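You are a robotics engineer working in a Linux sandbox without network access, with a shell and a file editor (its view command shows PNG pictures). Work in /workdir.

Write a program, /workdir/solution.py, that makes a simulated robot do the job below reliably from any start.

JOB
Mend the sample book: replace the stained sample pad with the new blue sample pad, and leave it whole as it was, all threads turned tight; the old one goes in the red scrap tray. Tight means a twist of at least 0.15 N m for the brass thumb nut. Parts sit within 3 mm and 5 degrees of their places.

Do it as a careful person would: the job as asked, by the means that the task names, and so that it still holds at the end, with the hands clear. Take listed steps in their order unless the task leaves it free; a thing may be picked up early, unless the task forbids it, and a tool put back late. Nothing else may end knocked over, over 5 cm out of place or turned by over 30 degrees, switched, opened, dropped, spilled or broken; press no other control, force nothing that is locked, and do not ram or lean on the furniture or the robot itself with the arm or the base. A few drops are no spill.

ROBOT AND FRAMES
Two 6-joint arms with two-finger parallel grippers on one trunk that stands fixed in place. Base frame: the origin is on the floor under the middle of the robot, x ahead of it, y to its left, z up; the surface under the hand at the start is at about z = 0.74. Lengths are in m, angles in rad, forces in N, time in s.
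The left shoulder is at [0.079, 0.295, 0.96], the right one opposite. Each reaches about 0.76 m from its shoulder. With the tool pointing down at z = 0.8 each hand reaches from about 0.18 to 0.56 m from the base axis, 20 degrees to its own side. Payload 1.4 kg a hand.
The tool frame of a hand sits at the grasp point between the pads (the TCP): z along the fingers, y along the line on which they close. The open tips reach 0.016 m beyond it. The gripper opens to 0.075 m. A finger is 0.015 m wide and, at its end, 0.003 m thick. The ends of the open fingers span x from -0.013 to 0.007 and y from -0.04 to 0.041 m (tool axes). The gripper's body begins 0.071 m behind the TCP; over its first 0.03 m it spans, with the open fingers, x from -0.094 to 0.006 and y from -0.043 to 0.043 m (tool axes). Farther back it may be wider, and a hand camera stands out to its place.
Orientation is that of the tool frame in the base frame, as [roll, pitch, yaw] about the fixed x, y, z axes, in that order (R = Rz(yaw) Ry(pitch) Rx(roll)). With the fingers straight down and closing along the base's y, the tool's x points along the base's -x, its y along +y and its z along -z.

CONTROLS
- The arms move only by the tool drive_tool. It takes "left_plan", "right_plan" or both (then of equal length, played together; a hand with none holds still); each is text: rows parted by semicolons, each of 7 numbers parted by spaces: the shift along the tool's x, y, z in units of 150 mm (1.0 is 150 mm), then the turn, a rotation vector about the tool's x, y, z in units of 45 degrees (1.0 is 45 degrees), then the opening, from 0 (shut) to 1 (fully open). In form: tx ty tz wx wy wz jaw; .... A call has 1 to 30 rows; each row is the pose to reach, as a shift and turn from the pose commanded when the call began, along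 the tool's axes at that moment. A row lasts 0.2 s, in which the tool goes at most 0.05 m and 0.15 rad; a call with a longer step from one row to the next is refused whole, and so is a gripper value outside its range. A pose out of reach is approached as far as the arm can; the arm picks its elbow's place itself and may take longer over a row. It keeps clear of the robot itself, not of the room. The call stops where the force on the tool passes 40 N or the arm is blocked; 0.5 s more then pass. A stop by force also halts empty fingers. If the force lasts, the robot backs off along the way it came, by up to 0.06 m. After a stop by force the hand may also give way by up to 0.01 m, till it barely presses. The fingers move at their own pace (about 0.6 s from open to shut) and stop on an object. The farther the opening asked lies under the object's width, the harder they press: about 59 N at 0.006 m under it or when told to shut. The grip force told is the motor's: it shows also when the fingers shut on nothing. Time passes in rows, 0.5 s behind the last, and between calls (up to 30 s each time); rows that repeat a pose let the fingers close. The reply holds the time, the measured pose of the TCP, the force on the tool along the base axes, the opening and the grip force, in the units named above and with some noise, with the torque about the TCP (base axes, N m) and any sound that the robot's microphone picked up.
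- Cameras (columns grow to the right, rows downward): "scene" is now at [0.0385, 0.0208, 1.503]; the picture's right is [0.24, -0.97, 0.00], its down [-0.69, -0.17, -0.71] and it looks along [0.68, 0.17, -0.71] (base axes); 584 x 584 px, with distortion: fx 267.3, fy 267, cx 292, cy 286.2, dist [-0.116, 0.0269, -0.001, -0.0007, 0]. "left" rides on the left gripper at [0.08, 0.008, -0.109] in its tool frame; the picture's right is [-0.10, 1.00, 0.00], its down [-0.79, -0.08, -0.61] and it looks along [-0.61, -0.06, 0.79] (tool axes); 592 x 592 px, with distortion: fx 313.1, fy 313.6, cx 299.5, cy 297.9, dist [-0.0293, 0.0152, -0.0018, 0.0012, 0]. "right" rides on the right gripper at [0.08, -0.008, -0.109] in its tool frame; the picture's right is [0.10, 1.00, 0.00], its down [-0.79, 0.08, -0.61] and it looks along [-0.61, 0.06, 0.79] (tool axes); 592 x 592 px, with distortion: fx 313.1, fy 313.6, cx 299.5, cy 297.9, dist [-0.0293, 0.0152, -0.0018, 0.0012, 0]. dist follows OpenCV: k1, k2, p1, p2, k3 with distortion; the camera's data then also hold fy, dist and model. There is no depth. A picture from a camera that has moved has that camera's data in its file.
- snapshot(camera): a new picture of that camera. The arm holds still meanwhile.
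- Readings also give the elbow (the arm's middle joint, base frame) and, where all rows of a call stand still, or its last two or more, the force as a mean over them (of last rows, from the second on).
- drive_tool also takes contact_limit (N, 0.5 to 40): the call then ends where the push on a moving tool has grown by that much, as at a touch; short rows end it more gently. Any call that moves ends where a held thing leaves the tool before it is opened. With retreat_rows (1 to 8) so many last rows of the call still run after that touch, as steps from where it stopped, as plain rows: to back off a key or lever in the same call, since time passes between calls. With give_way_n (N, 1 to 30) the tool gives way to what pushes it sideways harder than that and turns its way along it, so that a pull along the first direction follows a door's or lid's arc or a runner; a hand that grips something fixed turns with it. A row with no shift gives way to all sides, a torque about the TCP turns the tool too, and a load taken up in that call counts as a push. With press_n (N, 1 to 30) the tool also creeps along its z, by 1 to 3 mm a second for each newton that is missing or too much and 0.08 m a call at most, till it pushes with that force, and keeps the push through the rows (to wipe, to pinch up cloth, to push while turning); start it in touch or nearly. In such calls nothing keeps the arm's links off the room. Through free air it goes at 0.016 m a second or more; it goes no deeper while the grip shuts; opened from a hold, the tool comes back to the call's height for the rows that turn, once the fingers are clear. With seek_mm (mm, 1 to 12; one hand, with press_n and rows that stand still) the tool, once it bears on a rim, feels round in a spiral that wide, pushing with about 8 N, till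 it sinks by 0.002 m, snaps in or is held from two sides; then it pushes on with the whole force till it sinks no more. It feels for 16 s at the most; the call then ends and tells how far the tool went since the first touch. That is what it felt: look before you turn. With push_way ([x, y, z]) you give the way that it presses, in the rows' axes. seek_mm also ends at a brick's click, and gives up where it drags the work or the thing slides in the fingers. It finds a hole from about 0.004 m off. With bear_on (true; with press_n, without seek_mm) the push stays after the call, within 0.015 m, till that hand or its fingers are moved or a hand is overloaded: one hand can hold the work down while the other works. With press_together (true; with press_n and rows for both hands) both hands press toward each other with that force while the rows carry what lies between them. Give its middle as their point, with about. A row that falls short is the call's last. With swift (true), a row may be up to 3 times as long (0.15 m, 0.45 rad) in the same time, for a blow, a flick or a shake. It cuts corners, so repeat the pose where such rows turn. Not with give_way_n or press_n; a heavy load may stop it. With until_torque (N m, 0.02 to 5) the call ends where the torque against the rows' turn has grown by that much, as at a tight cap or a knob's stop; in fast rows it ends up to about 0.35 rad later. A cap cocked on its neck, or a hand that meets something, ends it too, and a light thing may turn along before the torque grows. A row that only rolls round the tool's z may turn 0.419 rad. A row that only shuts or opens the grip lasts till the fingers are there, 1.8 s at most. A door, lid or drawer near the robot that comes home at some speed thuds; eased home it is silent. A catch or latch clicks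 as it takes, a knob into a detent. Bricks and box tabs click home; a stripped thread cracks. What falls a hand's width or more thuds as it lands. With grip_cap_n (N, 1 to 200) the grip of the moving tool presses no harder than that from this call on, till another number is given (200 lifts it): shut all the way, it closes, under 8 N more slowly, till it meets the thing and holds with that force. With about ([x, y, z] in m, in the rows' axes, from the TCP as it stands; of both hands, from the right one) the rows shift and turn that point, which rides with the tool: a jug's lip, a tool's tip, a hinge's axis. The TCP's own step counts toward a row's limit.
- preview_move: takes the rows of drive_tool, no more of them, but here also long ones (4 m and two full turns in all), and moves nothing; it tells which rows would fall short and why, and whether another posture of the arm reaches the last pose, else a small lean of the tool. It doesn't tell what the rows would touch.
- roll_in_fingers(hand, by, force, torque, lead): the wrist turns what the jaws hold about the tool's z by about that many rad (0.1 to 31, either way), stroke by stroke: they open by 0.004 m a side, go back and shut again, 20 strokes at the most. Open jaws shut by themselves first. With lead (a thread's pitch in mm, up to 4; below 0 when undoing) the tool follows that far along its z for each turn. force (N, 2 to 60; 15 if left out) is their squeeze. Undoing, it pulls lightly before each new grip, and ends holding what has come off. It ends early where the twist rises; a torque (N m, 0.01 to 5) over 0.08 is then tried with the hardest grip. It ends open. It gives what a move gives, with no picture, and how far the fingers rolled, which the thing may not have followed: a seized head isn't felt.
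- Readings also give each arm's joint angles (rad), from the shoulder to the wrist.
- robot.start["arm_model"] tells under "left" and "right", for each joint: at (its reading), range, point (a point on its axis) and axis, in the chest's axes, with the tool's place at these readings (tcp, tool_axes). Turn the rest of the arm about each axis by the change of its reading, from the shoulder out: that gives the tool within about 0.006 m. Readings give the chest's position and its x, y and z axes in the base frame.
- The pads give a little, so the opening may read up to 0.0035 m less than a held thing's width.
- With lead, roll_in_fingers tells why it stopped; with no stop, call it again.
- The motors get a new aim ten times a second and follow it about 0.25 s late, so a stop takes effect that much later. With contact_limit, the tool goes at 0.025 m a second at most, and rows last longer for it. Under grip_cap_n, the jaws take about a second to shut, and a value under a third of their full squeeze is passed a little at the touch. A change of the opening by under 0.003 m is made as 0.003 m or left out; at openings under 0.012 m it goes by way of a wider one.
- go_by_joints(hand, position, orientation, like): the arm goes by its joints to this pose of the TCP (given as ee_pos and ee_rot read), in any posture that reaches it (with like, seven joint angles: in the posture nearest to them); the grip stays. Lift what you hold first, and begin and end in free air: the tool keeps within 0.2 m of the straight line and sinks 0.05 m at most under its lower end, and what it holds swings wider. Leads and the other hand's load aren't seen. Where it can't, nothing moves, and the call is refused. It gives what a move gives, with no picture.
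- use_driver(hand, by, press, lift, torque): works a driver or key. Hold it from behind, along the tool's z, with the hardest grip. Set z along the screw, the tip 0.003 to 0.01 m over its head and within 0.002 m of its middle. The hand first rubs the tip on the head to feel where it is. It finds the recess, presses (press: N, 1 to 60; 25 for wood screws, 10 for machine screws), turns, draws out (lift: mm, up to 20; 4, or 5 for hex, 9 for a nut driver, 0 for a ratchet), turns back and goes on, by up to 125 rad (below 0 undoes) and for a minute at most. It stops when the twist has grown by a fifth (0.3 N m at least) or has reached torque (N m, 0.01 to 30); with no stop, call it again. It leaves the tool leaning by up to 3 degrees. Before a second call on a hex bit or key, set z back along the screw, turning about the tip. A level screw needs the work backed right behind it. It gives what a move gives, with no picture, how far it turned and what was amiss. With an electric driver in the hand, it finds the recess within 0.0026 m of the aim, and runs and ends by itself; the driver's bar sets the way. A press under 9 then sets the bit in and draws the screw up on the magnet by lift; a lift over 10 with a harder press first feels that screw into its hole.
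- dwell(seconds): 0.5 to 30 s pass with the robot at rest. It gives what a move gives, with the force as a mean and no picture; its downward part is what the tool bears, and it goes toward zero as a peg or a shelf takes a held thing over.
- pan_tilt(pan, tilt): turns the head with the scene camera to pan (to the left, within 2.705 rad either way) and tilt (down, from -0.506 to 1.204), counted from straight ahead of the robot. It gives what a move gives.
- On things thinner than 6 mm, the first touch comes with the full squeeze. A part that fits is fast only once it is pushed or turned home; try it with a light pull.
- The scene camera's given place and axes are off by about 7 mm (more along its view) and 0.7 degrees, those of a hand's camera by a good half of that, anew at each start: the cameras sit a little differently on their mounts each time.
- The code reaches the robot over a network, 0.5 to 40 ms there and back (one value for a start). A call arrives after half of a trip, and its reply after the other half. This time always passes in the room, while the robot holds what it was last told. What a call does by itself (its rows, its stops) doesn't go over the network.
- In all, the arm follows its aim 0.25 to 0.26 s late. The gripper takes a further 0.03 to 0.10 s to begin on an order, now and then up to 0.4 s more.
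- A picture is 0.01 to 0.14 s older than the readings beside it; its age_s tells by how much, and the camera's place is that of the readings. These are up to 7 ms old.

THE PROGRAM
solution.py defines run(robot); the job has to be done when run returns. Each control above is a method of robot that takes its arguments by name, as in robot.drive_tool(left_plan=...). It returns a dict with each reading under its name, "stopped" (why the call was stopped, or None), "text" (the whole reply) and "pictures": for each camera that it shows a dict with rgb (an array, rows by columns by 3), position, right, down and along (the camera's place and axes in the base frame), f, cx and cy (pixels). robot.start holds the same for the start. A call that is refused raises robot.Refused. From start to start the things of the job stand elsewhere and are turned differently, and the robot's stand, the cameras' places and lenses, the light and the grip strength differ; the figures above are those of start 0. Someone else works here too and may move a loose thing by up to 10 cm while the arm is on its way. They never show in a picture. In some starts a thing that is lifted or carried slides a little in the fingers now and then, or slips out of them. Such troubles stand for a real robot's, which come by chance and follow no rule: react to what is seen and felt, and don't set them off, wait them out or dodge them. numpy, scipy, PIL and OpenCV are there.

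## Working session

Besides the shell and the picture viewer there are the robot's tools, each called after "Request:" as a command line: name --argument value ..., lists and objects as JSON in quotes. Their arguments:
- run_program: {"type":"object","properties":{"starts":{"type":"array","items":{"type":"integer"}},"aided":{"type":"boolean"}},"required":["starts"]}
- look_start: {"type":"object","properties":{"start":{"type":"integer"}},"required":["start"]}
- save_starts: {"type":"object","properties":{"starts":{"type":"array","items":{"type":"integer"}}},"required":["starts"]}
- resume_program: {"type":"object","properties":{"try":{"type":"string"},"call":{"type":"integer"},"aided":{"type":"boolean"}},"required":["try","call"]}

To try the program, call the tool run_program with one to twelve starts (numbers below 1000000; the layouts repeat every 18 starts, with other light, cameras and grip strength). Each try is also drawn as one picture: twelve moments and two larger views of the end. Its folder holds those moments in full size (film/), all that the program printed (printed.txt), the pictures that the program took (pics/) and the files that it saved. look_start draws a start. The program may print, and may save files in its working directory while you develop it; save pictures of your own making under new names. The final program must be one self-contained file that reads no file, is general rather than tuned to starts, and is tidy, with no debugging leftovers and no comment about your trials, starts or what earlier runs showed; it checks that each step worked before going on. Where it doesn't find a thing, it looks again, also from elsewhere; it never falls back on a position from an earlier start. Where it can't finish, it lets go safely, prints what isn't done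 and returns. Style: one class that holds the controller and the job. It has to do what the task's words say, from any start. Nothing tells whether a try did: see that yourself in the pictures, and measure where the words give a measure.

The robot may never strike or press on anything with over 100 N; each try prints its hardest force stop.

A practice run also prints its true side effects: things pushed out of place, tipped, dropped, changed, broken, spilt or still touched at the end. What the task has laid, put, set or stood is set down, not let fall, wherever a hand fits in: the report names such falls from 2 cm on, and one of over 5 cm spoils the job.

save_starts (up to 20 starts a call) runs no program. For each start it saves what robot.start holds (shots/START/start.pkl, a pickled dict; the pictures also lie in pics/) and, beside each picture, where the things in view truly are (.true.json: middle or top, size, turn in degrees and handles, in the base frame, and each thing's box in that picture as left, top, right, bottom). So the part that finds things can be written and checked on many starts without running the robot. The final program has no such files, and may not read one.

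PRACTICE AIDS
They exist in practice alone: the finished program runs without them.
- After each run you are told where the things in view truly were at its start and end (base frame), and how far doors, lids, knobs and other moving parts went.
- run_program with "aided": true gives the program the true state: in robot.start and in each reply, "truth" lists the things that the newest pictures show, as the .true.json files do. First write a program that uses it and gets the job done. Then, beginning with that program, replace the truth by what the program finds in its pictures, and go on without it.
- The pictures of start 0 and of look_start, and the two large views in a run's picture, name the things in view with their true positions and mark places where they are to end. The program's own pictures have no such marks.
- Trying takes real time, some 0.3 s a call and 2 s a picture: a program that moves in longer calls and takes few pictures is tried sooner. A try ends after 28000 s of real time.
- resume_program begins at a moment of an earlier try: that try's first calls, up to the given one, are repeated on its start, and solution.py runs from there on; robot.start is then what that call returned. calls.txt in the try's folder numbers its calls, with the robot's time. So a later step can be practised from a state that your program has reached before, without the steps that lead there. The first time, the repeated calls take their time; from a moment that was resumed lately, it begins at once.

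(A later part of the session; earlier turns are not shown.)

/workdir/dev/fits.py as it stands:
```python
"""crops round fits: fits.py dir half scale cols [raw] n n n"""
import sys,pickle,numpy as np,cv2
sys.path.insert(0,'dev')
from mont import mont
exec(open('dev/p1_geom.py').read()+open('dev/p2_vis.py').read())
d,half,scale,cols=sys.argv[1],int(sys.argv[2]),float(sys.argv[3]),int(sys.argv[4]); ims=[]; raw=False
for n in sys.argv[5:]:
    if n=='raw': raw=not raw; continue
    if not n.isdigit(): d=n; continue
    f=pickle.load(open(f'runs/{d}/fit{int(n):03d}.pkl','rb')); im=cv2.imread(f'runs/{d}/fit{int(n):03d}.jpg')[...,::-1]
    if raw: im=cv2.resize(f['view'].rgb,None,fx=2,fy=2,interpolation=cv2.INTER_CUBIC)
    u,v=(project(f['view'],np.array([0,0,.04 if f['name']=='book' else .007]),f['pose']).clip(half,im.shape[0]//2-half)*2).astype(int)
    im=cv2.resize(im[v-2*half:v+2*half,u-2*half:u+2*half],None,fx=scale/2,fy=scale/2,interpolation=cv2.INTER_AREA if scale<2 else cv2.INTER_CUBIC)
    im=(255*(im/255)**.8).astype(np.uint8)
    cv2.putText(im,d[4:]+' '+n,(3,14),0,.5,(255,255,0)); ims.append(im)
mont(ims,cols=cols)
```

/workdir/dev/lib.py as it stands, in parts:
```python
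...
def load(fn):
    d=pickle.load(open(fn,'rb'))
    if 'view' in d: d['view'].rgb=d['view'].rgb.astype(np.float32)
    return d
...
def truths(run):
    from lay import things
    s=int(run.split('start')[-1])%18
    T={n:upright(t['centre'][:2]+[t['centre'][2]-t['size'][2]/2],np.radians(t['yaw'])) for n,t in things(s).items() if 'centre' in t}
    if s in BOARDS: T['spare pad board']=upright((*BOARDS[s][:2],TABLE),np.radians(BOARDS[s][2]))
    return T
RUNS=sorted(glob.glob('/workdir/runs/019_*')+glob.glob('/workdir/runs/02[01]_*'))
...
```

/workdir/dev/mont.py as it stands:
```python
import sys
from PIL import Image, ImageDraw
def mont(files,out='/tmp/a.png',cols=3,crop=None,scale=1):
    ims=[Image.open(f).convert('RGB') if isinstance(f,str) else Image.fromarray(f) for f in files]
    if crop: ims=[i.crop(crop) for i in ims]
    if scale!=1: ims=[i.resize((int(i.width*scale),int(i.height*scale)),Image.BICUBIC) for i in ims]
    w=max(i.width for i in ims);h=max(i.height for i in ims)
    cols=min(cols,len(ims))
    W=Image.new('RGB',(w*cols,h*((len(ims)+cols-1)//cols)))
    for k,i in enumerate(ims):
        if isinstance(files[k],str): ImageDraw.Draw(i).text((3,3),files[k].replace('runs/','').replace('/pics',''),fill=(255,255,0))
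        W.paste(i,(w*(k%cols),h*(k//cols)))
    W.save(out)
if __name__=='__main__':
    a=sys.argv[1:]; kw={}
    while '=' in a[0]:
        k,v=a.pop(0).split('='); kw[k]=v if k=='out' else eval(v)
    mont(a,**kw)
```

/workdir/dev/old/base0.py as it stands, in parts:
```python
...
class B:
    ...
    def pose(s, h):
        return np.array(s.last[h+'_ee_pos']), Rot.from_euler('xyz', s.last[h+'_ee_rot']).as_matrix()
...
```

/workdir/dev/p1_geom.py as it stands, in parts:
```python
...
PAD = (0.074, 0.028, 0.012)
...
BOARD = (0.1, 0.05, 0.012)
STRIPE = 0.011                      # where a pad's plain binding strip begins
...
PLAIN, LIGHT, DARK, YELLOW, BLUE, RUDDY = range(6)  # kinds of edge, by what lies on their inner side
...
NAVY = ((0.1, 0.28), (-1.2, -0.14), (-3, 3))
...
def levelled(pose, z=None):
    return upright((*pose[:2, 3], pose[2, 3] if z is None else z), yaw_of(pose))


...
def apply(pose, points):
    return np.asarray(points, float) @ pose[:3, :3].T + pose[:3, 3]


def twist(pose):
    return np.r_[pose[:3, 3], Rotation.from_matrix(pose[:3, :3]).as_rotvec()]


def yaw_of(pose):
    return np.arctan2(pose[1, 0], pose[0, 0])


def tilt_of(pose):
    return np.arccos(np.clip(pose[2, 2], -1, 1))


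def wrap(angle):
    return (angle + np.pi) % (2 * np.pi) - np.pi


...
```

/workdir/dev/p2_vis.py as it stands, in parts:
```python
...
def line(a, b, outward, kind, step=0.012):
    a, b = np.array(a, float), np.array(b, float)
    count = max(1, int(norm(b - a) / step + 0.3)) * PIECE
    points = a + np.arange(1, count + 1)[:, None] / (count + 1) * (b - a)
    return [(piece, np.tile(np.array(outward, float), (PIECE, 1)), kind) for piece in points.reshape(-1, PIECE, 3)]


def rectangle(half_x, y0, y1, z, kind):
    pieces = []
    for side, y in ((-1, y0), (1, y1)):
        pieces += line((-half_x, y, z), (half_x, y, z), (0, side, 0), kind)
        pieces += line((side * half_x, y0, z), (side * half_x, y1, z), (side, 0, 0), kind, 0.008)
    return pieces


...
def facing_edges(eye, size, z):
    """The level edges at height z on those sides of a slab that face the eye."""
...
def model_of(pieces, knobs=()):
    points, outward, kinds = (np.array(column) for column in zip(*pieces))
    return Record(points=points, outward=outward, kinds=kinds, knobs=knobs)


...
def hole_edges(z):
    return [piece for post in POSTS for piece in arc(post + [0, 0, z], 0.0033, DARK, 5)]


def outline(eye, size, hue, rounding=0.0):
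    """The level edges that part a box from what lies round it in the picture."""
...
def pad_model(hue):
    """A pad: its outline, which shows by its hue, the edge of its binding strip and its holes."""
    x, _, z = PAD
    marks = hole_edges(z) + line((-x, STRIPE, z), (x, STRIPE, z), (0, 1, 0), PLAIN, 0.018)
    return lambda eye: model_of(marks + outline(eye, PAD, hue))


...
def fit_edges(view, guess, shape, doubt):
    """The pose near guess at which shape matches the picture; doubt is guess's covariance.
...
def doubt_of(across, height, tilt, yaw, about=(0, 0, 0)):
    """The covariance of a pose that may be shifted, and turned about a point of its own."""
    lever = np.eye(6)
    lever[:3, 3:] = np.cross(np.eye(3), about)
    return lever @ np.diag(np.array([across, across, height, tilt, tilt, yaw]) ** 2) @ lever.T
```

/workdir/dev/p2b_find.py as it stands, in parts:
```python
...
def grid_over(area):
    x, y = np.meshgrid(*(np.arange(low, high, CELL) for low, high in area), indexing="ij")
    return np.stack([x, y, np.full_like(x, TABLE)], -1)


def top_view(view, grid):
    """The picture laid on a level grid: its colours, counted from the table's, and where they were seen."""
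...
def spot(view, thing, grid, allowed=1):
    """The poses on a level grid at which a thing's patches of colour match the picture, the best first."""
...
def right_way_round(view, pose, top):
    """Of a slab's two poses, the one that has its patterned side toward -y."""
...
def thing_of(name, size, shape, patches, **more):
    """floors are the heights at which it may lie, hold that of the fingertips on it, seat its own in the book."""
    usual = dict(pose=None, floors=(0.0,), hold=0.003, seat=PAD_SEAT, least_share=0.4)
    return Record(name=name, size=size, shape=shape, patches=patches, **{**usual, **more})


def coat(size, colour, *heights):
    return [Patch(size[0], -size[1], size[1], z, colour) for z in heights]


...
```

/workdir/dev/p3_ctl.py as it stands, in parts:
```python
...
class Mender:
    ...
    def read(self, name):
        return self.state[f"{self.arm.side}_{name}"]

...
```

```bash
cd /workdir; awk '/CHECKPOINT take_off cover/,0' runs/023_start9/log.txt | cut -c1-175
```

```text
CHECKPOINT take_off cover 543 t785
 > find book 543
    fit105 book share 0.72 n 60 at [369.1  98.4 740.5] -121.8 moved [1.7 1.7 0.5] [ 0.2  0.  -1.8]
    fit106 book share 0.72 n 60 at [369.   98.4 740.5] -121.8 moved [1.6 1.7 0.9] [0.7 0.  0. ]
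    fit107 book share 0.82 n 54 at [369.1  98.  740.4] -121.9 moved [0.3 0.3 0.4] [-0.2 -0.1 -0.1]
    fit108 book share 0.84 n 48 at [369.1  97.7 740.9] -122.0 moved [0.3 0.1 0.9] [-0.2 -0.2 -0.1]
   shut t801 [368.2  96.9 801.3] e [-0.6  2.   0.2] -0.3 Fz -0.4 Tz -0.03 o 0.0571 59.1   front [370, 100, 788] -121 0 | sampl [371, 100, 770] -121 0
 > lift_off  556
    fit109 cover share 0.71 n 36 at [337.8  95.8 819.4] -122.1 moved [0.4 0.2 1.1] [0.  0.1 0.1]
    fit110 book share 0.92 n 12 at [369.8  97.8 740.2] -122.0 moved [-0.4  0.6  0.2] [0. 0. 0.]
 > set_down  559
   open t819 [333.9 491.9 758.8] e [3.7 3.5 2.4] -0.2 Fz 1.6 Tz 0.03 o 0.075 0.0   front [334, 488, 744] 90 0 | sampl [370, 100, 770] -121 0
 > find cover 567
    fit111 cover share 0.85 n 56 at [332.1 489.4 740.2] 89.5 moved [-2.1  1.9  0.2] [ 0.4 -0.6  1.5]
    fit112 cover share 0.85 n 56 at [332.1 489.4 740.2] 89.5 moved [ 2.  -2.   0.2] [ 0.4 -0.6 -0.1]
CHECKPOINT take_off stained pad 570 t825
 > find book 570
    fit113 book share 0.69 n 44 at [369.3  99.  740.6] 57.9 moved [0.7 1.1 0.6] [-0.4  0.1  1.9]
    fit114 book share 0.69 n 44 at [369.3  99.1 740.7] -122.1 moved [-0.8 -1.1  0.5] [ 0.4 -0.1 -0.1]
    fit115 book share 0.84 n 37 at [369.3  98.5 740.8] -122.2 moved [0.4 0.3 0.8] [-0.  -0.1 -0.1]
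    fit116 book share 0.76 n 28 at [369.   97.5 739.4] -122.1 moved [ 1.   0.4 -0.6] [ 0.  -0.2  0.1]
   shut t840 [368.1  99.1 792.5] e [ 0.7  1.7 -0.3] -0.2 Fz 0.2 Tz -0.02 o 0.0552 58.9   stain [369, 101, 778] -121 0 | sampl [369, 101, 770] -121 0
 > lift_off  581
    fit117 pad share 0.66 n 23 at [338.7  95.4 819.4] -122.4 moved [-0.2 -0.   2. ] [-0.   0.3  0.2]
    fit118 book share 0.82 n 15 at [368.   98.9 740.1] -122.1 moved [-0.6 -1.6  0.1] [-0.  0.  0.]
 > set_down  584
   open t854 [292.3 -62.1 762.2] e [-1.3  1.5  0.1] -0.1 Fz 0.9 Tz 0.03 o 0.075 0.0   stain [295, -61, 746] -45 0 | sampl [368, 101, 770] -121 0
 > find stained pad 589
    fit119 pad share 0.49 n 27 at [292.6 -62.6 747.1] 134.6 moved [-1.  -2.9  7.1] [ 0.1 -0.6 -1.4]
    fit120 pad share 0.72 n 12 at [139.6 -86.2 740.4] 88.9 moved [1.6 6.3 0.4] [-0.  -0.1  0.9]
    fit121 pad share 0.63 n 35 at [292.5 -62.7 746.9] -45.3 moved [-1.9  0.   6.9] [ 0.2  0.4 -0.2]
    fit122 pad share 0.64 n 36 at [292.6 -62.7 747.1] -45.4 moved [-0.  -0.1 -0. ] [0.3 0.  0. ]
    fit123 pad share 0.64 n 36 at [292.6 -62.7 747.1] -45.4 moved [-0. -0. -0.] [0.5 0.  0. ]
    fit124 pad share 0.72 n 12 at [139.6 -86.2 740.4] 88.9 moved [ 0.  0. -0.] [ 0. -0.  0.]
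    fit125 pad share 0.72 n 11 at [139.6 -86.2 740.4] 88.9 moved [ 0. -0. -0.] [-0. -0.  0.]
    fit126 pad share 0.64 n 36 at [292.6 -62.7 747.1] -45.4 moved [-0.   0.1  0.2] [ 0.1  0.2 -0. ]
    fit127 pad share 0.65 n 36 at [292.6 -62.7 747.1] -45.4 moved [-0.   0.1  0.3] [ 0.3  0.2 -0. ]
CHECKPOINT scrap  592 t858
 > find stained pad 594
    fit128 pad share 0.42 n 22 at [287.3 -49.5 741.7] -47.9 moved [4.  0.1 1.7] [-0.7  2.2  0.1]
    fit129 pad share 0.74 n 11 at [139.3  -2.4 743. ] 87.7 moved [0.  5.2 3. ] [-0.1  0.  -0.3]
    fit130 pad share 0.43 n 23 at [287.3 -49.6 741.7] -47.8 moved [-12.9   5.4  -5.6] [-1.   1.8 -2.5]
    fit131 pad share 0.43 n 23 at [287.4 -49.5 741.7] -47.9 moved [ 0.  0. -0.] [-0.   0.1  0. ]
    fit132 pad share 0.43 n 23 at [287.3 -49.5 741.7] -47.8 moved [ 0.   0.  -0.1] [-0.1  0.1  0.1]
    fit133 pad share 0.79 n 11 at [138.8  -3.6 741.7] 87.8 moved [-1.2  0.5 -1.3] [0.  0.2 0.1]
    fit134 pad share 0.74 n 11 at [139.4  -2.4 743.2] 87.6 moved [ 0.1 -0.1  0.2] [-0.  -0.2 -0.1]
    fit135 pad share 0.43 n 23 at [287.3 -49.5 741.7] -47.9 moved [-0.  0. -0.] [-0.2 -0.1 -0.1]
    fit136 pad share 0.43 n 23 at [287.4 -49.5 741.7] -47.9 moved [-0.  0. -0.] [-0.1  0.  -0. ]
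 > calibrate_joints stained pad 596
    fit137 pad share 0.64 n 36 at [291.9 -51.2 744.2] -47.8 moved [4.1 2.2 2.8] [1.7 1.1 0.1]
    fit138 pad share 0.61 n 33 at [288.3 -47.  742.9] -47.4 moved [-1.3  2.4  1.2] [1.9 0.5 0.4]
    fit139 pad share 0.48 n 23 at [287.  -51.2 741.3] -48.0 moved [ 1.  -1.3 -0.3] [ 0.8 -0.1 -0.2]
    fit140 pad share 0.52 n 23 at [289.  -49.7 744.4] -46.8 moved [1.1 1.1 2.8] [2.3 1.4 1.1]
    fit141 pad share 0.56 n 30 at [288.5 -50.5 743.3] -47.5 moved [1.4 0.1 1.7] [0.9 0.9 0.4]
    fit142 pad share 0.49 n 27 at [285.3 -53.4 741.7] -47.8 moved [ 1.5 -4.1  0. ] [ 1.3 -0.5  0. ]
calib 6 [ 0.   -0.64  1.53  0.07 -2.18  3.26] [ 0.0066  0.0088 -0.0008  0.0112  0.0018  0.0534] 15.738606799999207
 > find scrap tray 608
    fit143 tray share 0.90 n 51 at [ 502.2 -153.1  736.2] 62.2 moved [ 4.5  1.9 -3.8] [-0.3  0.4 -1.8]
    fit144 tray share 0.90 n 51 at [ 502.2 -153.1  736.2] -117.8 moved [-17.    7.3  -3.8] [ 0.3 -0.4 10.2]
 > find stained pad 610
    fit145 pad share 0.28 n 15 at [295.6 -55.8 739.4] 134.6 moved [-4.7 -0.  -0.6] [ 0.4  0.1 -1.4]
    fit146 pad share 0.79 n 11 at [146.3  -0.2 740.6] 90.1 moved [0.1 5.9 0.6] [-0.  -0.1  2.1]
    fit147 pad share 0.41 n 23 at [295.  -56.3 739.6] -44.6 moved [-1.1 -0.7 -0.4] [0.1 0.1 0.2]
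    fit148 pad share 0.38 n 21 at [295.1 -56.2 739.3] -44.7 moved [-0.1 -0.6 -0.1] [-0.1 -0.   0.7]
    fit149 pad share 0.39 n 22 at [295.2 -56.1 739.2] -44.8 moved [-0.1 -0.4 -0.2] [-0.9 -0.1  0.5]
    fit150 pad share 0.79 n 11 at [146.3  -0.2 740.6] 90.1 moved [ 0. -0.  0.] [-0. -0.  0.]
    fit151 pad share 0.79 n 11 at [146.6   0.  741.2] 89.7 moved [ 0.3 -0.3  0.6] [-0.3 -0.9 -0.3]
    fit152 pad share 0.40 n 23 at [295.  -56.3 739.6] -44.5 moved [0. 0. 0.] [0.1 0.1 0. ]
    fit153 pad share 0.39 n 22 at [295.3 -56.1 739.2] -44.8 moved [ 0.   0.4 -0.4] [-1.5 -0.2 -0.3]
 > pick stained pad 612
    fit154 pad share 0.66 n 37 at [295.3 -57.3 739.6] -44.8 moved [ 0.9 -0.4 -0. ] [ 0.   0.5 -0.3]
    fit155 pad share 0.57 n 26 at [294.7 -57.2 739.1] -44.8 moved [-0.5 -0.4 -0.4] [ 0.3 -0.1  0. ]
   shut t907 [294.9 -57.4 758. ] e [-1.1  0.8  1.5] 0.2 Fz 0.4 Tz -0.03 o 0.0552 58.4   stain [295, -61, 746] -45 0 | sampl [368, 101, 770] -121 0
    fit156 pad share 0.59 n 21 at [293.7 -59.5 758. ] -44.8 moved [-0.3 -0.1 -0.1] [-0.   0.4  0. ]
 > set_down scrap tray 621
    fit157 pad share 0.30 n 11 at [ 502.6 -152.   786.3] 62.0 moved [-0.4 -0.1  0.2] [-0.   0.1 -0. ]
    fit158 tray share 0.91 n 19 at [ 500.6 -152.2  736.7] -117.7 moved [-0.  -1.9  0.5] [-0.   0.3  0.1]
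   open t919 [ 500.5 -151.1  761.7] e [-1.6  0.2  0.5] -0.0 Fz 0.7 Tz 0.0 o 0.075 0.1   stain [501, -153, 750] 62 0 | sampl [368, 101, 770] -121 0
 > find scrap tray 628
    fit159 tray share 0.50 n 27 at [ 510.3 -137.9  737.5] 62.2 moved [ 1.   3.  -2.5] [ 0.2  0.4 -1.8]
    fit160 tray share 0.92 n 50 at [ 502.5 -153.2  736.8] -117.8 moved [-0.   2.2  0.1] [ 0.1 -0.3 -0.1]
CHECKPOINT put_on blue pad 632 t925
 > find book 633
    fit161 book share 0.58 n 35 at [367.2  99.5 740.1] 57.9 moved [0.1 1.  0.1] [0.5 0.  1.9]
    fit162 book share 0.57 n 35 at [367.2  99.5 740.1] -122.1 moved [-0.1 -1.  -0.1] [-0.5  0.   0. ]
 > slide_book  635
    fit163 book share 0.75 n 31 at [367.8 100.8 739.3] 58.3 moved [ 1.5  0.2 -0.7] [ 0.1 -0.2  0.4]
    fit164 book share 0.61 n 20 at [366.8  99.  739.9] 58.1 moved [-2.1 -0.1 -0.1] [-0.  -0.1 -0.2]
    fit165 book share 0.73 n 23 at [366.7  98.9 740.1] 57.9 moved [-0.1 -0.   0.1] [-0.  -0.  -0.1]
   shut t944 [367.   98.6 770. ] e [-0.2  2.3  0.3] -0.4 Fz 0.8 Tz 0.0 o 0.0557 36.4   sampl [369, 101, 770] -121 0 | sampl [369, 101, 770] -121 0
   open t957 [377.1 114.7 770.9] e [0.2 0.4 1.2] 0.4 Fz 0.5 Tz 0.01 o 0.0748 0.0   sampl [378, 117, 770] 61 0 | sampl [378, 117, 770] 61 0
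 > find book 656
    fit166 book share 0.55 n 34 at [377.2 116.  740.2] -119.8 moved [2.2 0.4 0.2] [-0.1  0.1  0.2]
    fit167 book share 0.55 n 34 at [377.2 115.9 740.2] -119.8 moved [-1.3 -1.6  0.2] [-0.1  0.1  0.5]
 > find blue pad 658
    fit168 pad share 0.58 n 31 at [493.6 288.1 752.2] 96.1 moved [2.2 0.2 0.2] [ 0.4 -0.2  0.1]
    fit169 pad share 0.09 n 3 at [543.8 198.7 753.1] 146.5 moved [2.2 0.7 1.1] [ 0.1 -0.1  2.5]
    fit170 pad share 0.51 n 27 at [497.9 291.1 744. ] 96.0 moved [-2.8  0.4  4. ] [-0.   0.1 -0. ]
    fit171 pad share 0.10 n 3 at [551.8 210.1 740. ] 150.6 moved [ 0.4 -4.5  0. ] [-0.  -0.  -1.4]
    fit172 pad share 0.58 n 31 at [493.6 288.1 752.2] 96.1 moved [2.2 0.2 0.2] [ 0.4 -0.2  0.1]
    fit173 pad share 0.78 n 41 at [493.6 288.1 752.2] -83.8 moved [ 0.  0. -0.] [-0.1  0.   0.1]
    fit174 pad share 0.79 n 42 at [493.6 288.1 752.2] -83.8 moved [ 0.  0. -0.] [-0.2  0.1  0.1]
    fit175 pad share 0.78 n 42 at [493.7 288.2 752.1] -83.9 moved [ 2.5 -4.6  8.1] [-0.3  0.1  0.1]
    fit176 pad share 0.78 n 41 at [493.6 288.1 752.2] -83.8 moved [ 2.6 -4.6  8.2] [-0.6  0.3  0.2]
    fit177 pad share 0.78 n 41 at [493.6 288.1 752.2] -83.8 moved [ 0.  0. -0.] [-0.1  0.   0.1]
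    fit178 pad share 0.79 n 42 at [493.6 288.1 752.2] -83.8 moved [ 0.  0. -0.] [-0.2  0.1  0.1]
 > pick blue pad 660
    fit179 pad share 0.74 n 42 at [493.7 285.5 751.9] -84.0 moved [ 2.6 -0.1 -0.3] [-0.2  0.3 -0.2]
    fit180 pad share 0.82 n 38 at [493.5 285.1 752.1] -84.0 moved [ 0.4 -0.3  0.1] [-0.3 -0.4  0. ]
   shut t978 [494.6 285.1 770.1] e [0.1 2.5 0.6] -0.2 Fz 0.3 Tz 0.0 o 0.0552 59.6   blue  [494, 287, 758] -83 0 | sampl [378, 117, 770] 61 0
    fit181 pad share 0.82 n 28 at [492.4 285.3 770.4] -84.0 moved [ 0.2 -0.   0.1] [0.  0.  0.1]
    fit182 pad share 0.83 n 28 at [343.  113.8 816.1] -120.1 moved [-0.1 -0.   0.1] [ 0.  0. -0.]
    fit183 book share 0.65 n 12 at [376.8 115.  740. ] -119.9 moved [ 1.1  0.1 -0. ] [ 0.   0.  -0.1]
   rock 29.2
   rock 29.4
   rock 29.2
   rock 29.3
   rock 29.2
   rock 29.4
   rock 29.4
   rock 29.4
   rock 29.5
   rock 29.7
Traceback (most recent call last):
  File "solution.py", line 1415, in run
    try: m.work()
         ~~~~~~^^
  File "solution.py", line 1325, in work
    self.put_on(self.new)
    ~~~~~~~~~~~^^^^^^^^^^
  File "solution.py", line 1394, in g
    return f(m,*a,**k)
  File "solution.py", line 1139, in put_on
    self.rock_down(self.book.pose[2, 3] + part.seat)
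    ~~~~~~~~~~~~~~^^^^^^^^^^^^^^^^^^^^^^^^^^^^^^^^^^
  File "solution.py", line 1162, in rock_down
    raise Setback(f"the {self.held.name} doesn't go down on the posts")
<run_path>.Setback: the blue pad doesn't go down on the posts
```

```bash
cd /workdir && awk '/CHECKPOINT scrap/,0' runs/023_start1/log.txt | cut -c1-175
```

```text
CHECKPOINT scrap  563 t807
 > find stained pad 565
    fit128 pad share 0.49 n 26 at [341.2 -28.9 741.3] -177.4 moved [1.  1.7 1.3] [ 0.6  0.2 -1.4]
    fit129 pad share 0.69 n 15 at [198.8  16.8 755.4] -87.4 moved [ 0.1  0.7 15.4] [ 2.  -0.6  0.6]
    fit130 pad share 0.63 n 33 at [341.  -28.4 739.9] 2.6 moved [-1.   2.8 -4.8] [ 4.9 -0.8  3. ]
    fit131 pad share 0.63 n 33 at [341.  -28.4 739.8] 2.6 moved [-0.2  0.6 -1.5] [4.8 0.2 0. ]
    fit132 pad share 0.64 n 34 at [341.  -28.3 739.8] 2.6 moved [-0.2  0.6 -1.5] [5.3 0.3 0. ]
    fit133 pad share 0.69 n 15 at [198.8  17.6 755.5] -87.4 moved [-0.8  0.   0.1] [ 0.  0. -0.]
    fit134 pad share 0.69 n 15 at [198.8  17.6 755.5] -87.4 moved [-0.8  0.   0.1] [-0. -0.  0.]
    fit135 pad share 0.64 n 34 at [341.  -28.3 739.8] 2.6 moved [-0.   0.1 -0.1] [ 0.6 -0.  -0. ]
    fit136 pad share 0.64 n 34 at [341.  -28.3 739.8] 2.6 moved [-0.   0.1 -0.1] [ 0.7 -0.  -0. ]
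 > calibrate_joints stained pad 567
    fit137 pad share 0.73 n 36 at [340.9 -28.9 740.7] 2.3 moved [-0.1 -0.5  0.9] [-5.3  0.1 -0.3]
    fit138 pad share 0.50 n 28 at [342.5 -30.  741.8] 2.0 moved [ 1.4 -1.6  2.2] [-6.3  0.4 -0.6]
    fit139 pad share 0.65 n 34 at [342.7 -29.  740.3] 2.5 moved [ 1.7 -0.7  0.5] [-0.6  0.4 -0.2]
    fit140 pad share 0.64 n 33 at [345.4 -26.8 737.9] 1.4 moved [ 4.5  1.2 -2. ] [-5.4 -1.3 -1.2]
    fit141 pad share 0.56 n 32 at [344.2 -28.4 740.1] 2.3 moved [ 3.2 -0.2  0.3] [-5.7 -0.1 -0.4]
    fit142 pad share 0.71 n 36 at [343.5 -25.7 740.5] 2.7 moved [2.6 2.5 0.5] [-2.   0.1  0. ]
calib 6 [-0.02 -0.3   1.16 -1.43  0.43 -2.32] [-0.001  -0.0031  0.0017 -0.001  -0.001  -0.0447] 13.316880506635018
 > find scrap tray 579
    fit143 tray share 0.54 n 34 at [ 570.2 -106.6  735.6] -81.2 moved [-10.5   6.1  -4.4] [-0.8  0.2 -1.2]
    fit144 tray share 0.55 n 34 at [ 570.2 -106.5  735.5] -81.2 moved [14.4  9.9 -4.5] [-0.8  0.2 -1.2]
 > find stained pad 581
    fit145 pad share 0.54 n 28 at [338.8 -28.  740. ] 0.2 moved [-1.2  1.4  0. ] [ 0.3 -0.2  0.2]
    fit146 pad share 0.86 n 11 at [193.4  18.9 740.6] 90.3 moved [0.  6.7 0.6] [-0.  -0.1  2.3]
    fit147 pad share 0.54 n 28 at [338.8 -28.  740. ] 0.2 moved [-1.2  1.4 -0. ] [ 0.3 -0.2  0.2]
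    fit148 pad share 0.54 n 28 at [338.8 -28.  739.8] 0.2 moved [-0.   0.1 -0.2] [ 0.3 -0.1 -0. ]
    fit149 pad share 0.64 n 33 at [338.6 -27.4 738.7] 0.0 moved [-0.2  0.6 -1.3] [ 5.5 -0.6 -0.2]
    fit150 pad share 0.86 n 11 at [193.4  18.9 740.6] 90.3 moved [ 0. -0.  0.] [-0. -0.  0.]
    fit151 pad share 0.87 n 11 at [193.4  18.9 740.6] 90.3 moved [ 0. -0.  0.] [-0. -0. -0.]
    fit152 pad share 0.54 n 28 at [338.8 -28.  739.8] 0.2 moved [-0.   0.1 -0.2] [ 0.3 -0.1 -0. ]
    fit153 pad share 0.63 n 33 at [338.6 -27.4 738.7] 0.0 moved [-0.2  0.6 -1.3] [ 5.5 -0.6 -0.2]
 > pick stained pad 583
    fit154 pad share 0.59 n 33 at [340.1 -27.5 737.3] 0.0 moved [ 1.4 -0.3 -1.4] [ 0.3  0.8 -0.1]
    fit155 pad share 0.58 n 33 at [339.5 -27.6 736.8] 0.1 moved [-0.5 -0.2 -0.5] [-0.3 -0.1  0.1]
    fit156 pad share 0.57 n 32 at [339.6 -27.6 736.7] -0.0 moved [ 0.1 -0.  -0.1] [-0.2 -0.2 -0.1]
Traceback (most recent call last):
  File "solution.py", line 1415, in run
    try: m.work()
         ~~~~~~^^
  File "solution.py", line 1324, in work
    self.scrap()
    ~~~~~~~~~~^^
  File "solution.py", line 1394, in g
    return f(m,*a,**k)
  File "solution.py", line 1297, in scrap
    self.pick(self.old, grip)
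    ~~~~~~~~~^^^^^^^^^^^^^^^^
  File "solution.py", line 1394, in g
    return f(m,*a,**k)
  File "solution.py", line 963, in pick
    self.close_on(thing, grip, 2 * thing.size[1])
    ~~~~~~~~~~~~~^^^^^^^^^^^^^^^^^^^^^^^^^^^^^^^^
  File "solution.py", line 951, in close_on
    raise Setback(f"the fingers didn't get down beside the {thing.name}")
<run_path>.Setback: the fingers didn't get down beside the stained pad
```

```bash
cd /workdir && python3 dev/fits.py 023_start9 150 2 3 121 147 157 023_start1 149 156 raw 149
```

```text
(no output)
```

View /tmp/a.png

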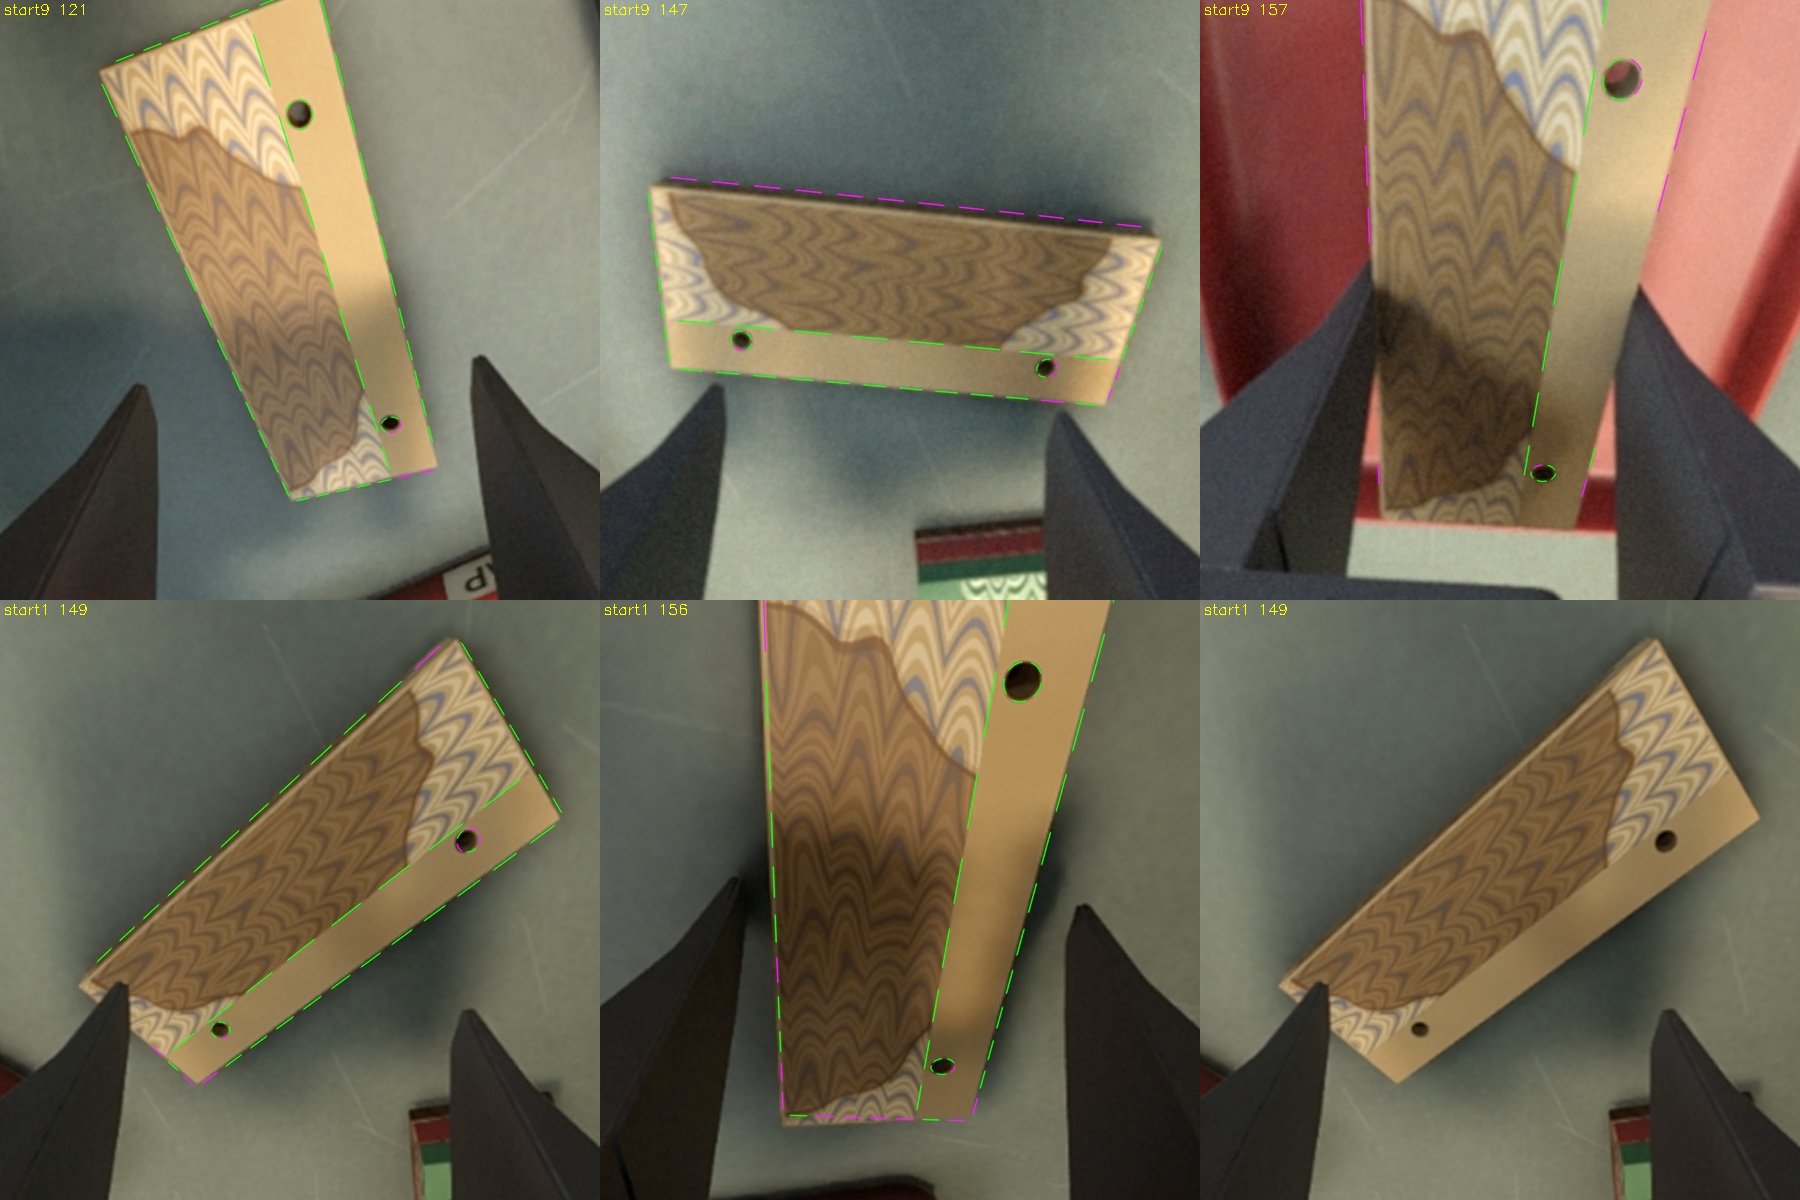

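```bash
cd /workdir && cat > /tmp/s.py <<'E'
exec(open('dev/lib.py').read())
x,y,z=PAD
marks = hole_edges(z) + line((-x, STRIPE, z), (x, STRIPE, z), (0, 1, 0), PLAIN, 0.018)
top=lambda eye: model_of(marks+rectangle(x,-y,y,z,PLAIN))
both=lambda eye: model_of(marks+rectangle(x,-y,y,z,PLAIN)+facing_edges(eye,PAD,0))
for run,ns,hue in (('023_start9',(121,130,137,138,139,140,141,142,147,154,155,156,157),YELLOW),('023_start1',(135,137,138,139,140,141,142,147,154,156),YELLOW),('023_start9',(173,179,180,181,182),BLUE)):
  for n in ns:
    d=load(f'runs/{run}/fit{n:03d}.pkl'); g=levelled(d['pose']); s=f'{run[4:]} {n}'
    for shape in (pad_model(hue),top):
        f=fit_edges(d['view'],g,shape,doubt_of(.005,.005,.05,.05)); s+=f" | {f.share:.2f} {(f.pose[:3,3]*1e3).round(1)} {np.degrees(twist(inv(g)@f.pose)[3:]).round(1)}".ljust(50)
    print(s)
E
python3 /tmp/s.py
```

```text
start9 121 | 0.64 [292.6 -62.7 747.1] [ 0.4  0.6 -0. ]       | 0.86 [292.6 -63.4 744.9] [-0.8 -0.2 -0. ]      
start9 130 | 0.43 [287.3 -49.5 741.7] [-0.8  2.1 -0. ]       | 0.75 [287.2 -49.5 741. ] [ 1.9  1.6 -0.2]      
start9 137 | 0.64 [291.9 -51.2 744.3] [ 0.9  3.5 -0. ]       | 0.72 [292.4 -50.9 742.6] [ 1.7  2.6 -0.3]      
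start9 138 | 0.61 [288.3 -47.  742.8] [ 1.1  2.8 -0. ]       | 0.74 [288.2 -47.4 742.9] [2.6 3.4 0.1]         
start9 139 | 0.48 [287.  -51.2 741.3] [ 0.   2.2 -0. ]       | 0.75 [287.  -51.1 740.6] [ 1.9  2.  -0.1]      
start9 140 | 0.51 [289.  -49.7 744.4] [ 1.5  3.7 -0. ]       | 0.77 [288.6 -49.7 744.2] [ 2.3  3.7 -0.2]      
start9 141 | 0.56 [288.5 -50.5 743.3] [ 0.3  3.3 -0. ]       | 0.77 [288.5 -51.4 743.9] [ 1.4  2.8 -0.2]      
start9 142 | 0.49 [285.4 -53.3 742. ] [ 1.7  1.9 -0.1]       | 0.78 [285.  -53.1 740.4] [ 1.   2.3 -0. ]      
start9 147 | 0.39 [295.2 -56.1 739.2] [-1.3 -0.2 -0.2]       | 0.77 [295.4 -55.9 738.2] [ 1.3 -0.1 -0.1]      
start9 154 | 0.66 [295.3 -57.3 739.6] [0.1 0.8 0. ]          | 0.77 [295.6 -57.4 738.3] [ 0.3  0.2 -0.1]      
start9 155 | 0.59 [294.7 -57.2 739.1] [1.1 0.7 0. ]          | 0.79 [295.  -57.3 738.3] [ 1.  -0.1 -0.1]      
start9 156 | 0.59 [293.7 -59.5 758. ] [-0.6  1.   0. ]       | 0.73 [294.  -59.6 757.1] [-0.4  0.4 -0.1]      
start9 157 | 0.37 [ 502.7 -150.3  783.1] [ 0.8 -2.3 -0.3]    | 0.77 [ 502.9 -151.3  785.6] [-0.8 -1.4 -0.1]   
start1 135 | 0.63 [341.  -28.3 739.8] [ 4.3  0.  -0. ]       | 0.87 [341.7 -29.2 740. ] [ 0.2  0.2 -0. ]      
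start1 137 | 0.73 [340.9 -28.9 740.6] [-0.6  0.2  0. ]       | 0.90 [341.4 -29.2 739.3] [-0.6  0.2 -0.1]      
start1 138 | 0.50 [342.4 -30.  741.8] [-1.7  0.4 -0. ]       | 0.89 [343.4 -29.7 739.5] [-1.4 -0.   0. ]      
start1 139 | 0.65 [342.7 -29.1 740.3] [ 3.8  0.4 -0. ]       | 0.89 [343.3 -29.6 740.3] [ 0.1  0.3 -0.2]      
start1 140 | 0.64 [345.3 -27.1 738.2] [-0.9 -1.2  0. ]       | 0.80 [344.7 -28.1 738.6] [-0.7 -0.4  0.5]      
start1 141 | 0.57 [344.2 -28.4 740.1] [-1. -0.  0.]          | 0.83 [344.2 -27.7 738.3] [ 0.1 -0.3 -0.1]      
start1 142 | 0.71 [343.5 -25.8 740.6] [2.4 0.2 0. ]          | 0.88 [343.1 -26.1 740.3] [-0.   0.3  0.1]      
start1 147 | 0.62 [338.6 -27.4 738.7] [ 5.2 -0.5 -0.1]       | 0.86 [339.3 -28.3 738.9] [0.9 0.1 0. ]         
start1 154 | 0.56 [339.8 -29.6 740.5] [-0.7  1.  -0.1]       | 0.86 [340.  -29.1 739. ] [ 0.3  0.1 -0.1]      
start1 156 | 0.54 [339.4 -29.5 739.6] [-0.5  0.7  0.1]       | 0.89 [339.4 -29.2 738.6] [ 0.   0.1 -0. ]      
start9 173 | 0.78 [493.6 288.1 752.2] [-0.6  0.2  0. ]       | 0.75 [493.8 288.3 751.8] [-1.3 -0.  -0.1]      
start9 179 | 0.75 [493.7 285.5 752. ] [-1.1  0.6  0. ]       | 0.84 [493.7 286.  752.1] [-0.3  0.4 -0. ]      
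start9 180 | 0.81 [493.5 285.1 752.1] [-1.4  0.1  0. ]       | 0.89 [493.5 285.3 752.1] [-0.7  0.1 -0. ]      
start9 181 | 0.84 [492.5 285.3 770.4] [-1.3  0.4  0. ]       | 0.84 [492.5 285.5 770.4] [-0.7  0.5 -0. ]      
start9 182 | 0.84 [343.1 113.8 816. ] [ 0.4 -0.4  0. ]       | 0.77 [343.5 114.2 816.3] [ 1.4 -0.4  0.1]      
```

```bash
cd /workdir && cat > /tmp/s.py <<'E'
exec(open('dev/lib.py').read())
x,y,z=PAD
marks = hole_edges(z) + line((-x, STRIPE, z), (x, STRIPE, z), (0, 1, 0), PLAIN, 0.018)
top=lambda eye: model_of(marks+rectangle(x,-y,y,z,PLAIN))
both=lambda eye: model_of(marks+rectangle(x,-y,y,z,PLAIN)+outline(eye,PAD,BLUE)[::2])
new=thing_of("blue pad", PAD, None, coat(PAD, NAVY, 0.008), floors=(BOARD[2], 0.0))
def job(r):
    T=truths(r)['blue sample pad']; v=load(f'{r}/v_blue.pkl')['view']; s=r[-7:]
    grid=grid_over(T[:2,3,None]+(-.2,.2)); D=doubt_of(.004,.002,.01,.04)
    G=[m.pose for fl in new.floors for m in spot(v,new,grid+(0,0,fl))[:1]]
    for shape in (pad_model(BLUE),top,both):
        fits=[fit_edges(v,g,shape,D) for g in G]
        gs=[right_way_round(v,f.pose,z) for f in fits if f.share>.15]
        fits=[fit_edges(v,g,shape,d) for g in gs for d in (D,doubt_of(.005,.005,.1,.05))]
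        f=max(fits,key=lambda f:f.share*f.count)
        s+=f" | {f.share:.2f} {((f.pose-T)[:3,3]*1e3).round(1)} {np.degrees(tilt_of(f.pose)):.1f} {np.degrees(wrap(yaw_of(f.pose)-yaw_of(T))):.1f}".ljust(42)
    return s
from multiprocessing import Pool
print('\n'.join(Pool(4).map(job,RUNS)))
E
nproc; OMP_NUM_THREADS=1 python3 /tmp/s.py; grep -A1 "spin" runs/023_start1/log.txt | grep -v "^--" | cut -c1-170 | sed -n '1,26p'
```

```text
2
   spin 0.052 t174 [376.6 120.9 814.3] e [-0.6  0.7 -2.8] -0.3 Fz -0.1 Tz -0.08 o 0.0236 29.7   brass [376, 120, 799] 149 0 | sampl [379, 173, 770] -111 0
   open t176 [376.7 120.7 813.9] e [ 0.1 -0.2  0.6] -0.4 Fz 0.8 Tz -0.04 o 0.0446 0.1   brass [376, 120, 799] 149 0 | sampl [379, 173, 770] -111 0
   spin 0.085 t193 [375.8 119.2 814.8] e [-0.4  2.4 -2.7] -0.4 Fz -0.5 Tz -0.11 o 0.0236 30.8   brass [374, 118, 800] -16 0 | sampl [377, 171, 770] -112 0
   open t195 [375.2 119.3 814.2] e [-0.6  0.1  0.4] -0.4 Fz 0.9 Tz 0.0 o 0.0448 0.0   brass [373, 119, 800] -16 0 | sampl [377, 171, 770] -112 0
   spin 0.113 t212 [374.1 116.3 816.5] e [-0.5  2.4 -2.5] -0.6 Fz 0.2 Tz -0.1 o 0.0236 30.9   brass [373, 116, 800] 177 0 | sampl [376, 168, 770] -112 0
   open t214 [372.3 117.  814.7] e [-1.8  0.7 -0.8] -0.3 Fz 0.5 Tz -0.02 o 0.0444 0.0   brass [372, 116, 800] 177 0 | sampl [376, 168, 770] -112 0
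   spin 0.096 t232 [373.  113.  814.9] e [ 0.1  0.8 -1.3] -0.5 Fz -1.6 Tz -0.07 o 0.0238 30.7   brass [372, 114, 801] 11 0 | sampl [375, 166, 770] -111 0
   open t234 [372.9 112.9 814.6] e [-0.1 -0.1  0.7] -0.4 Fz 1.6 Tz -0.03 o 0.0448 0.1   brass [372, 114, 801] 11 0 | sampl [375, 166, 770] -111 0
   spin 0.052 t251 [371.8 112.3 814.5] e [-0.7  0.8 -1.6] -0.4 Fz 1.4 Tz -0.09 o 0.0234 31.8   brass [371, 113, 801] -156 0 | sampl [374, 165, 770] -112 0
   open t253 [371.7 112.3 814.2] e [-0.1 -0.   0.7] -0.2 Fz 1.1 Tz 0.0 o 0.0444 0.1   brass [371, 113, 801] -156 0 | sampl [374, 165, 770] -112 0
   spin 0.108 t273 [370.4 109.8 817.1] e [-0.4  0.9 -2.5] -0.7 Fz -0.6 Tz -0.07 o 0.0238 30.9   brass [369, 110, 802] 38 0 | sampl [372, 162, 770] -112 0
   open t275 [369.9 110.5 816.5] e [-0.5  0.7  0.4] -0.6 Fz 0.7 Tz -0.06 o 0.0448 0.1   brass [368, 110, 802] 38 0 | sampl [372, 162, 770] -112 0
   spin 0.152 t292 [368.7 107.9 817.2] e [-1.   1.  -2.4] -0.8 Fz 0.8 Tz -0.08 o 0.0234 31.1   brass [367, 108, 802] -129 0 | sampl [371, 160, 770] -112 0
   open t294 [367.2 108.8 814.7] e [-1.5  0.9 -1.5] -0.3 Fz 0.8 Tz 0.02 o 0.0444 0.1   brass [367, 108, 802] -128 0 | sampl [371, 160, 770] -112 0
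   spin 0.062 t311 [367.3 104.7 817.4] e [-0.8  0.2 -2.4] -0.6 Fz 0.4 Tz -0.12 o 0.0238 30.7   brass [366, 106, 802] 66 0 | sampl [370, 158, 770] -112 0
   open t312 [366.3 105.5 816.1] e [-0.9  0.8 -0.3] -0.5 Fz -0.8 Tz -0.08 o 0.0448 0.0   brass [366, 106, 802] 66 0 | sampl [370, 158, 770] -112 0
   spin 0.129 t328 [367.  102.6 818. ] e [-0.6  0.5 -1.7] -0.8 Fz 1.2 Tz -0.09 o 0.0236 26.5   brass [366, 104, 803] -101 0 | sampl [369, 156, 770] -112 0
   open t330 [366.3 102.1 817.6] e [-0.7 -0.5  0.6] -0.6 Fz 0.2 Tz -0.05 o 0.0444 0.0   brass [366, 104, 803] -100 0 | sampl [369, 156, 770] -112 0
   spin 0.058 t346 [367.  101.7 818. ] e [-0.3  1.7 -1.9] -0.3 Fz 0.0 Tz -0.09 o 0.0238 30.5   brass [366, 101, 803] 94 0 | sampl [369, 154, 770] -111 0
   open t348 [366.2 102.  816. ] e [-0.8  0.3 -0.9] -0.1 Fz 0.8 Tz 0.0 o 0.0448 0.0   brass [366, 101, 803] 94 0 | sampl [369, 154, 770] -111 0
   spin 0.044 t366 [365.7  98.5 819. ] e [-1.3 -0.5 -3.3] -0.5 Fz 1.2 Tz -0.06 o 0.0236 26.4   brass [365, 99, 804] -72 0 | sampl [368, 152, 770] -112 0
   open t367 [364.2  99.1 817.4] e [-1.5  0.6 -0.7] -0.2 Fz -0.1 Tz -0.03 o 0.0444 0.0   brass [365, 99, 804] -72 0 | sampl [368, 152, 770] -112 0
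   spin 0.039 t385 [364.2  98.1 817.8] e [ 0.1  0.6 -2.6] -0.2 Fz 0.2 Tz -0.06 o 0.0238 31.0   brass [363, 98, 804] 120 1 | sampl [367, 151, 770] -112 0
   open t387 [362.6  98.8 815.3] e [-1.6  0.7 -1.4] -0.0 Fz -0.7 Tz -0.03 o 0.0448 0.1   brass [363, 98, 804] 120 0 | sampl [367, 151, 770] -112 0
   spin 0.033 t407 [363.   98.  819.4] e [ 0.4  2.3 -2.3] -0.2 Fz -2.3 Tz -0.03 o 0.0234 26.2   brass [361, 98, 804] -43 1 | sampl [366, 150, 770] -113 0
 > lift_off  277multiprocessing.pool.RemoteTraceback: 
"""
Traceback (most recent call last):
  File "/tmp/s.py", line 15, in job
    f=max(fits,key=lambda f:f.share*f.count)
ValueError: max() iterable argument is empty
"""

The above exception was the direct cause of the following exception:

Traceback (most recent call last):
  File "/tmp/s.py", line 19, in <module>
    print('\n'.join(Pool(4).map(job,RUNS)))
                    ~~~~~~~~~~~^^^^^^^^^^
ValueError: max() iterable argument is empty
```

```bash
cd /workdir && sed -i 's/        f=max(fits,key=lambda f:f.share\*f.count)/        if not fits: s+=" | none".ljust(42); continue\n&/; s/Pool(4)/Pool(2)/' /tmp/s.py && OMP_NUM_THREADS=1 python3 /tmp/s.py
```

```text
_start0 | 0.57 [-7.4  4.   5.1] 11.8 0.1          | 0.58 [-7.7  3.7  4.8] 12.0 0.6          | 0.49 [-7.5  3.9  4.7] 12.0 0.1         
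start19 | 0.86 [-5.2  3.  -0.1] 0.4 -0.3          | 0.76 [-5.2  3.2 -0.2] 1.4 -0.5          | 0.74 [-5.4  3.1  0.1] 1.4 -0.5         
start20 | 0.85 [-6.5  3.6  1.7] 1.6 -0.1          | 0.80 [-5.8  3.5  0.4] 1.5 0.0           | 0.77 [-6.   3.5  0.6] 1.5 -0.0         
start21 | 0.74 [-9.1 10.2  1.7] 0.2 0.2           | 0.73 [-10.3   9.3   3.3] 0.8 0.4        | 0.65 [-10.2   9.3   3.2] 0.7 0.4       
start22 | 0.73 [-5.3  6.1  5. ] 0.8 -0.0          | 0.53 [ 14.2  30.7 -12.2] 7.9 179.5      | 0.64 [-4.7  6.4  4.5] 0.8 -0.2         
start23 | 0.74 [4.5 4.7 2.5] 0.7 -0.0             | 0.78 [5.3 4.7 1.4] 1.8 0.4              | 0.74 [5.3 4.7 1.4] 1.7 0.4             
start24 | 0.69 [17.  -5.5  2.6] 0.7 -0.3          | 0.66 [16.2 -5.6  2.7] 0.6 -0.0          | 0.60 [16.4 -5.5  2.6] 0.5 -0.1         
start25 | 0.72 [11.2  5.   1.7] 0.4 0.3           | 0.75 [11.1  5.   1.4] 1.0 0.8           | 0.70 [11.2  5.   1.5] 0.8 0.7          
start26 | 0.79 [-7.2  2.1  1.1] 0.6 -0.3          | 0.75 [-6.8  2.2  0.8] 0.8 -0.6          | 0.75 [-7.   2.2  0.9] 0.8 -0.4         
start27 | 0.70 [ 2.7 -0.7 -0.3] 1.1 -1.2          | 0.73 [ 2.7 -0.7 -0.5] 2.6 -1.3          | 0.71 [ 2.7 -0.7 -0.3] 2.5 -1.2         
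start28 | 0.73 [5.7 1.9 4. ] 0.9 0.5              | 0.73 [5.8 1.6 3.9] 1.6 0.5              | 0.70 [6.1 1.7 3.5] 1.6 0.7             
start29 | none                                    | none                                    | none                                   
start30 | 0.66 [-2.  -1.4  1.4] 1.4 0.5           | 0.67 [-0.9 -1.6  0.2] 1.1 0.1           | 0.63 [-1.1 -1.6  0.4] 1.1 0.2          
start31 | 0.79 [ 1.5 -1.5  0.8] 9.3 0.4           | 0.81 [ 1.5 -1.7  0.5] 9.1 0.4           | 0.78 [ 1.4 -1.6  0.7] 9.1 0.4          
start32 | 0.72 [-12.4   1.9  -0.4] 0.8 -0.4       | 0.72 [-11.7   1.5  -1.2] 1.4 -0.2       | 0.69 [-12.    1.6  -0.8] 1.5 -0.3      
start33 | 0.70 [21.2  0.  -2.3] 1.0 -0.3          | 0.62 [21.  -0.2 -2.6] 0.6 -0.4          | 0.59 [21.2 -0.1 -2.6] 0.6 -0.4         
start34 | 0.76 [-8.4 -1.1  1.5] 0.7 0.3           | 0.73 [-8.9 -1.   1.8] 0.6 0.2           | 0.71 [-8.8 -1.1  1.8] 0.6 0.2          
start35 | 0.69 [-10.8   1.1   1.4] 1.1 -0.5       | 0.78 [-11.2   1.2   1. ] 1.6 -0.4       | 0.66 [-11.1   1.3   1.2] 0.8 -0.4      
```

```bash
cd /workdir && python3 dev/mont.py cols=2 runs/021_start29/v_blue.png runs/023_start9/v_tray.png; cat > /tmp/s.py <<'E'
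exec(open('dev/lib.py').read())
r='runs/021_start29'; T=truths(r)['blue sample pad']; v=load(f'{r}/v_blue.pkl')['view']
g=grid_over(T[:2,3,None]+(-.2,.2))+(0,0,.02); c,seen=top_view(v,g); q=apply(inv(T),g)
m=(abs(q[...,0])<.06)&(abs(q[...,1])<.02); print(seen[m].mean(),np.percentile(c[m],[15,50,85],axis=0).T.round(2).tolist())
E
python3 /tmp/s.py
```

```text
0.0 [[0.08, 0.08, 0.19], [0.37, 0.44, 0.44], [-0.82, -0.82, 0.26]]
```

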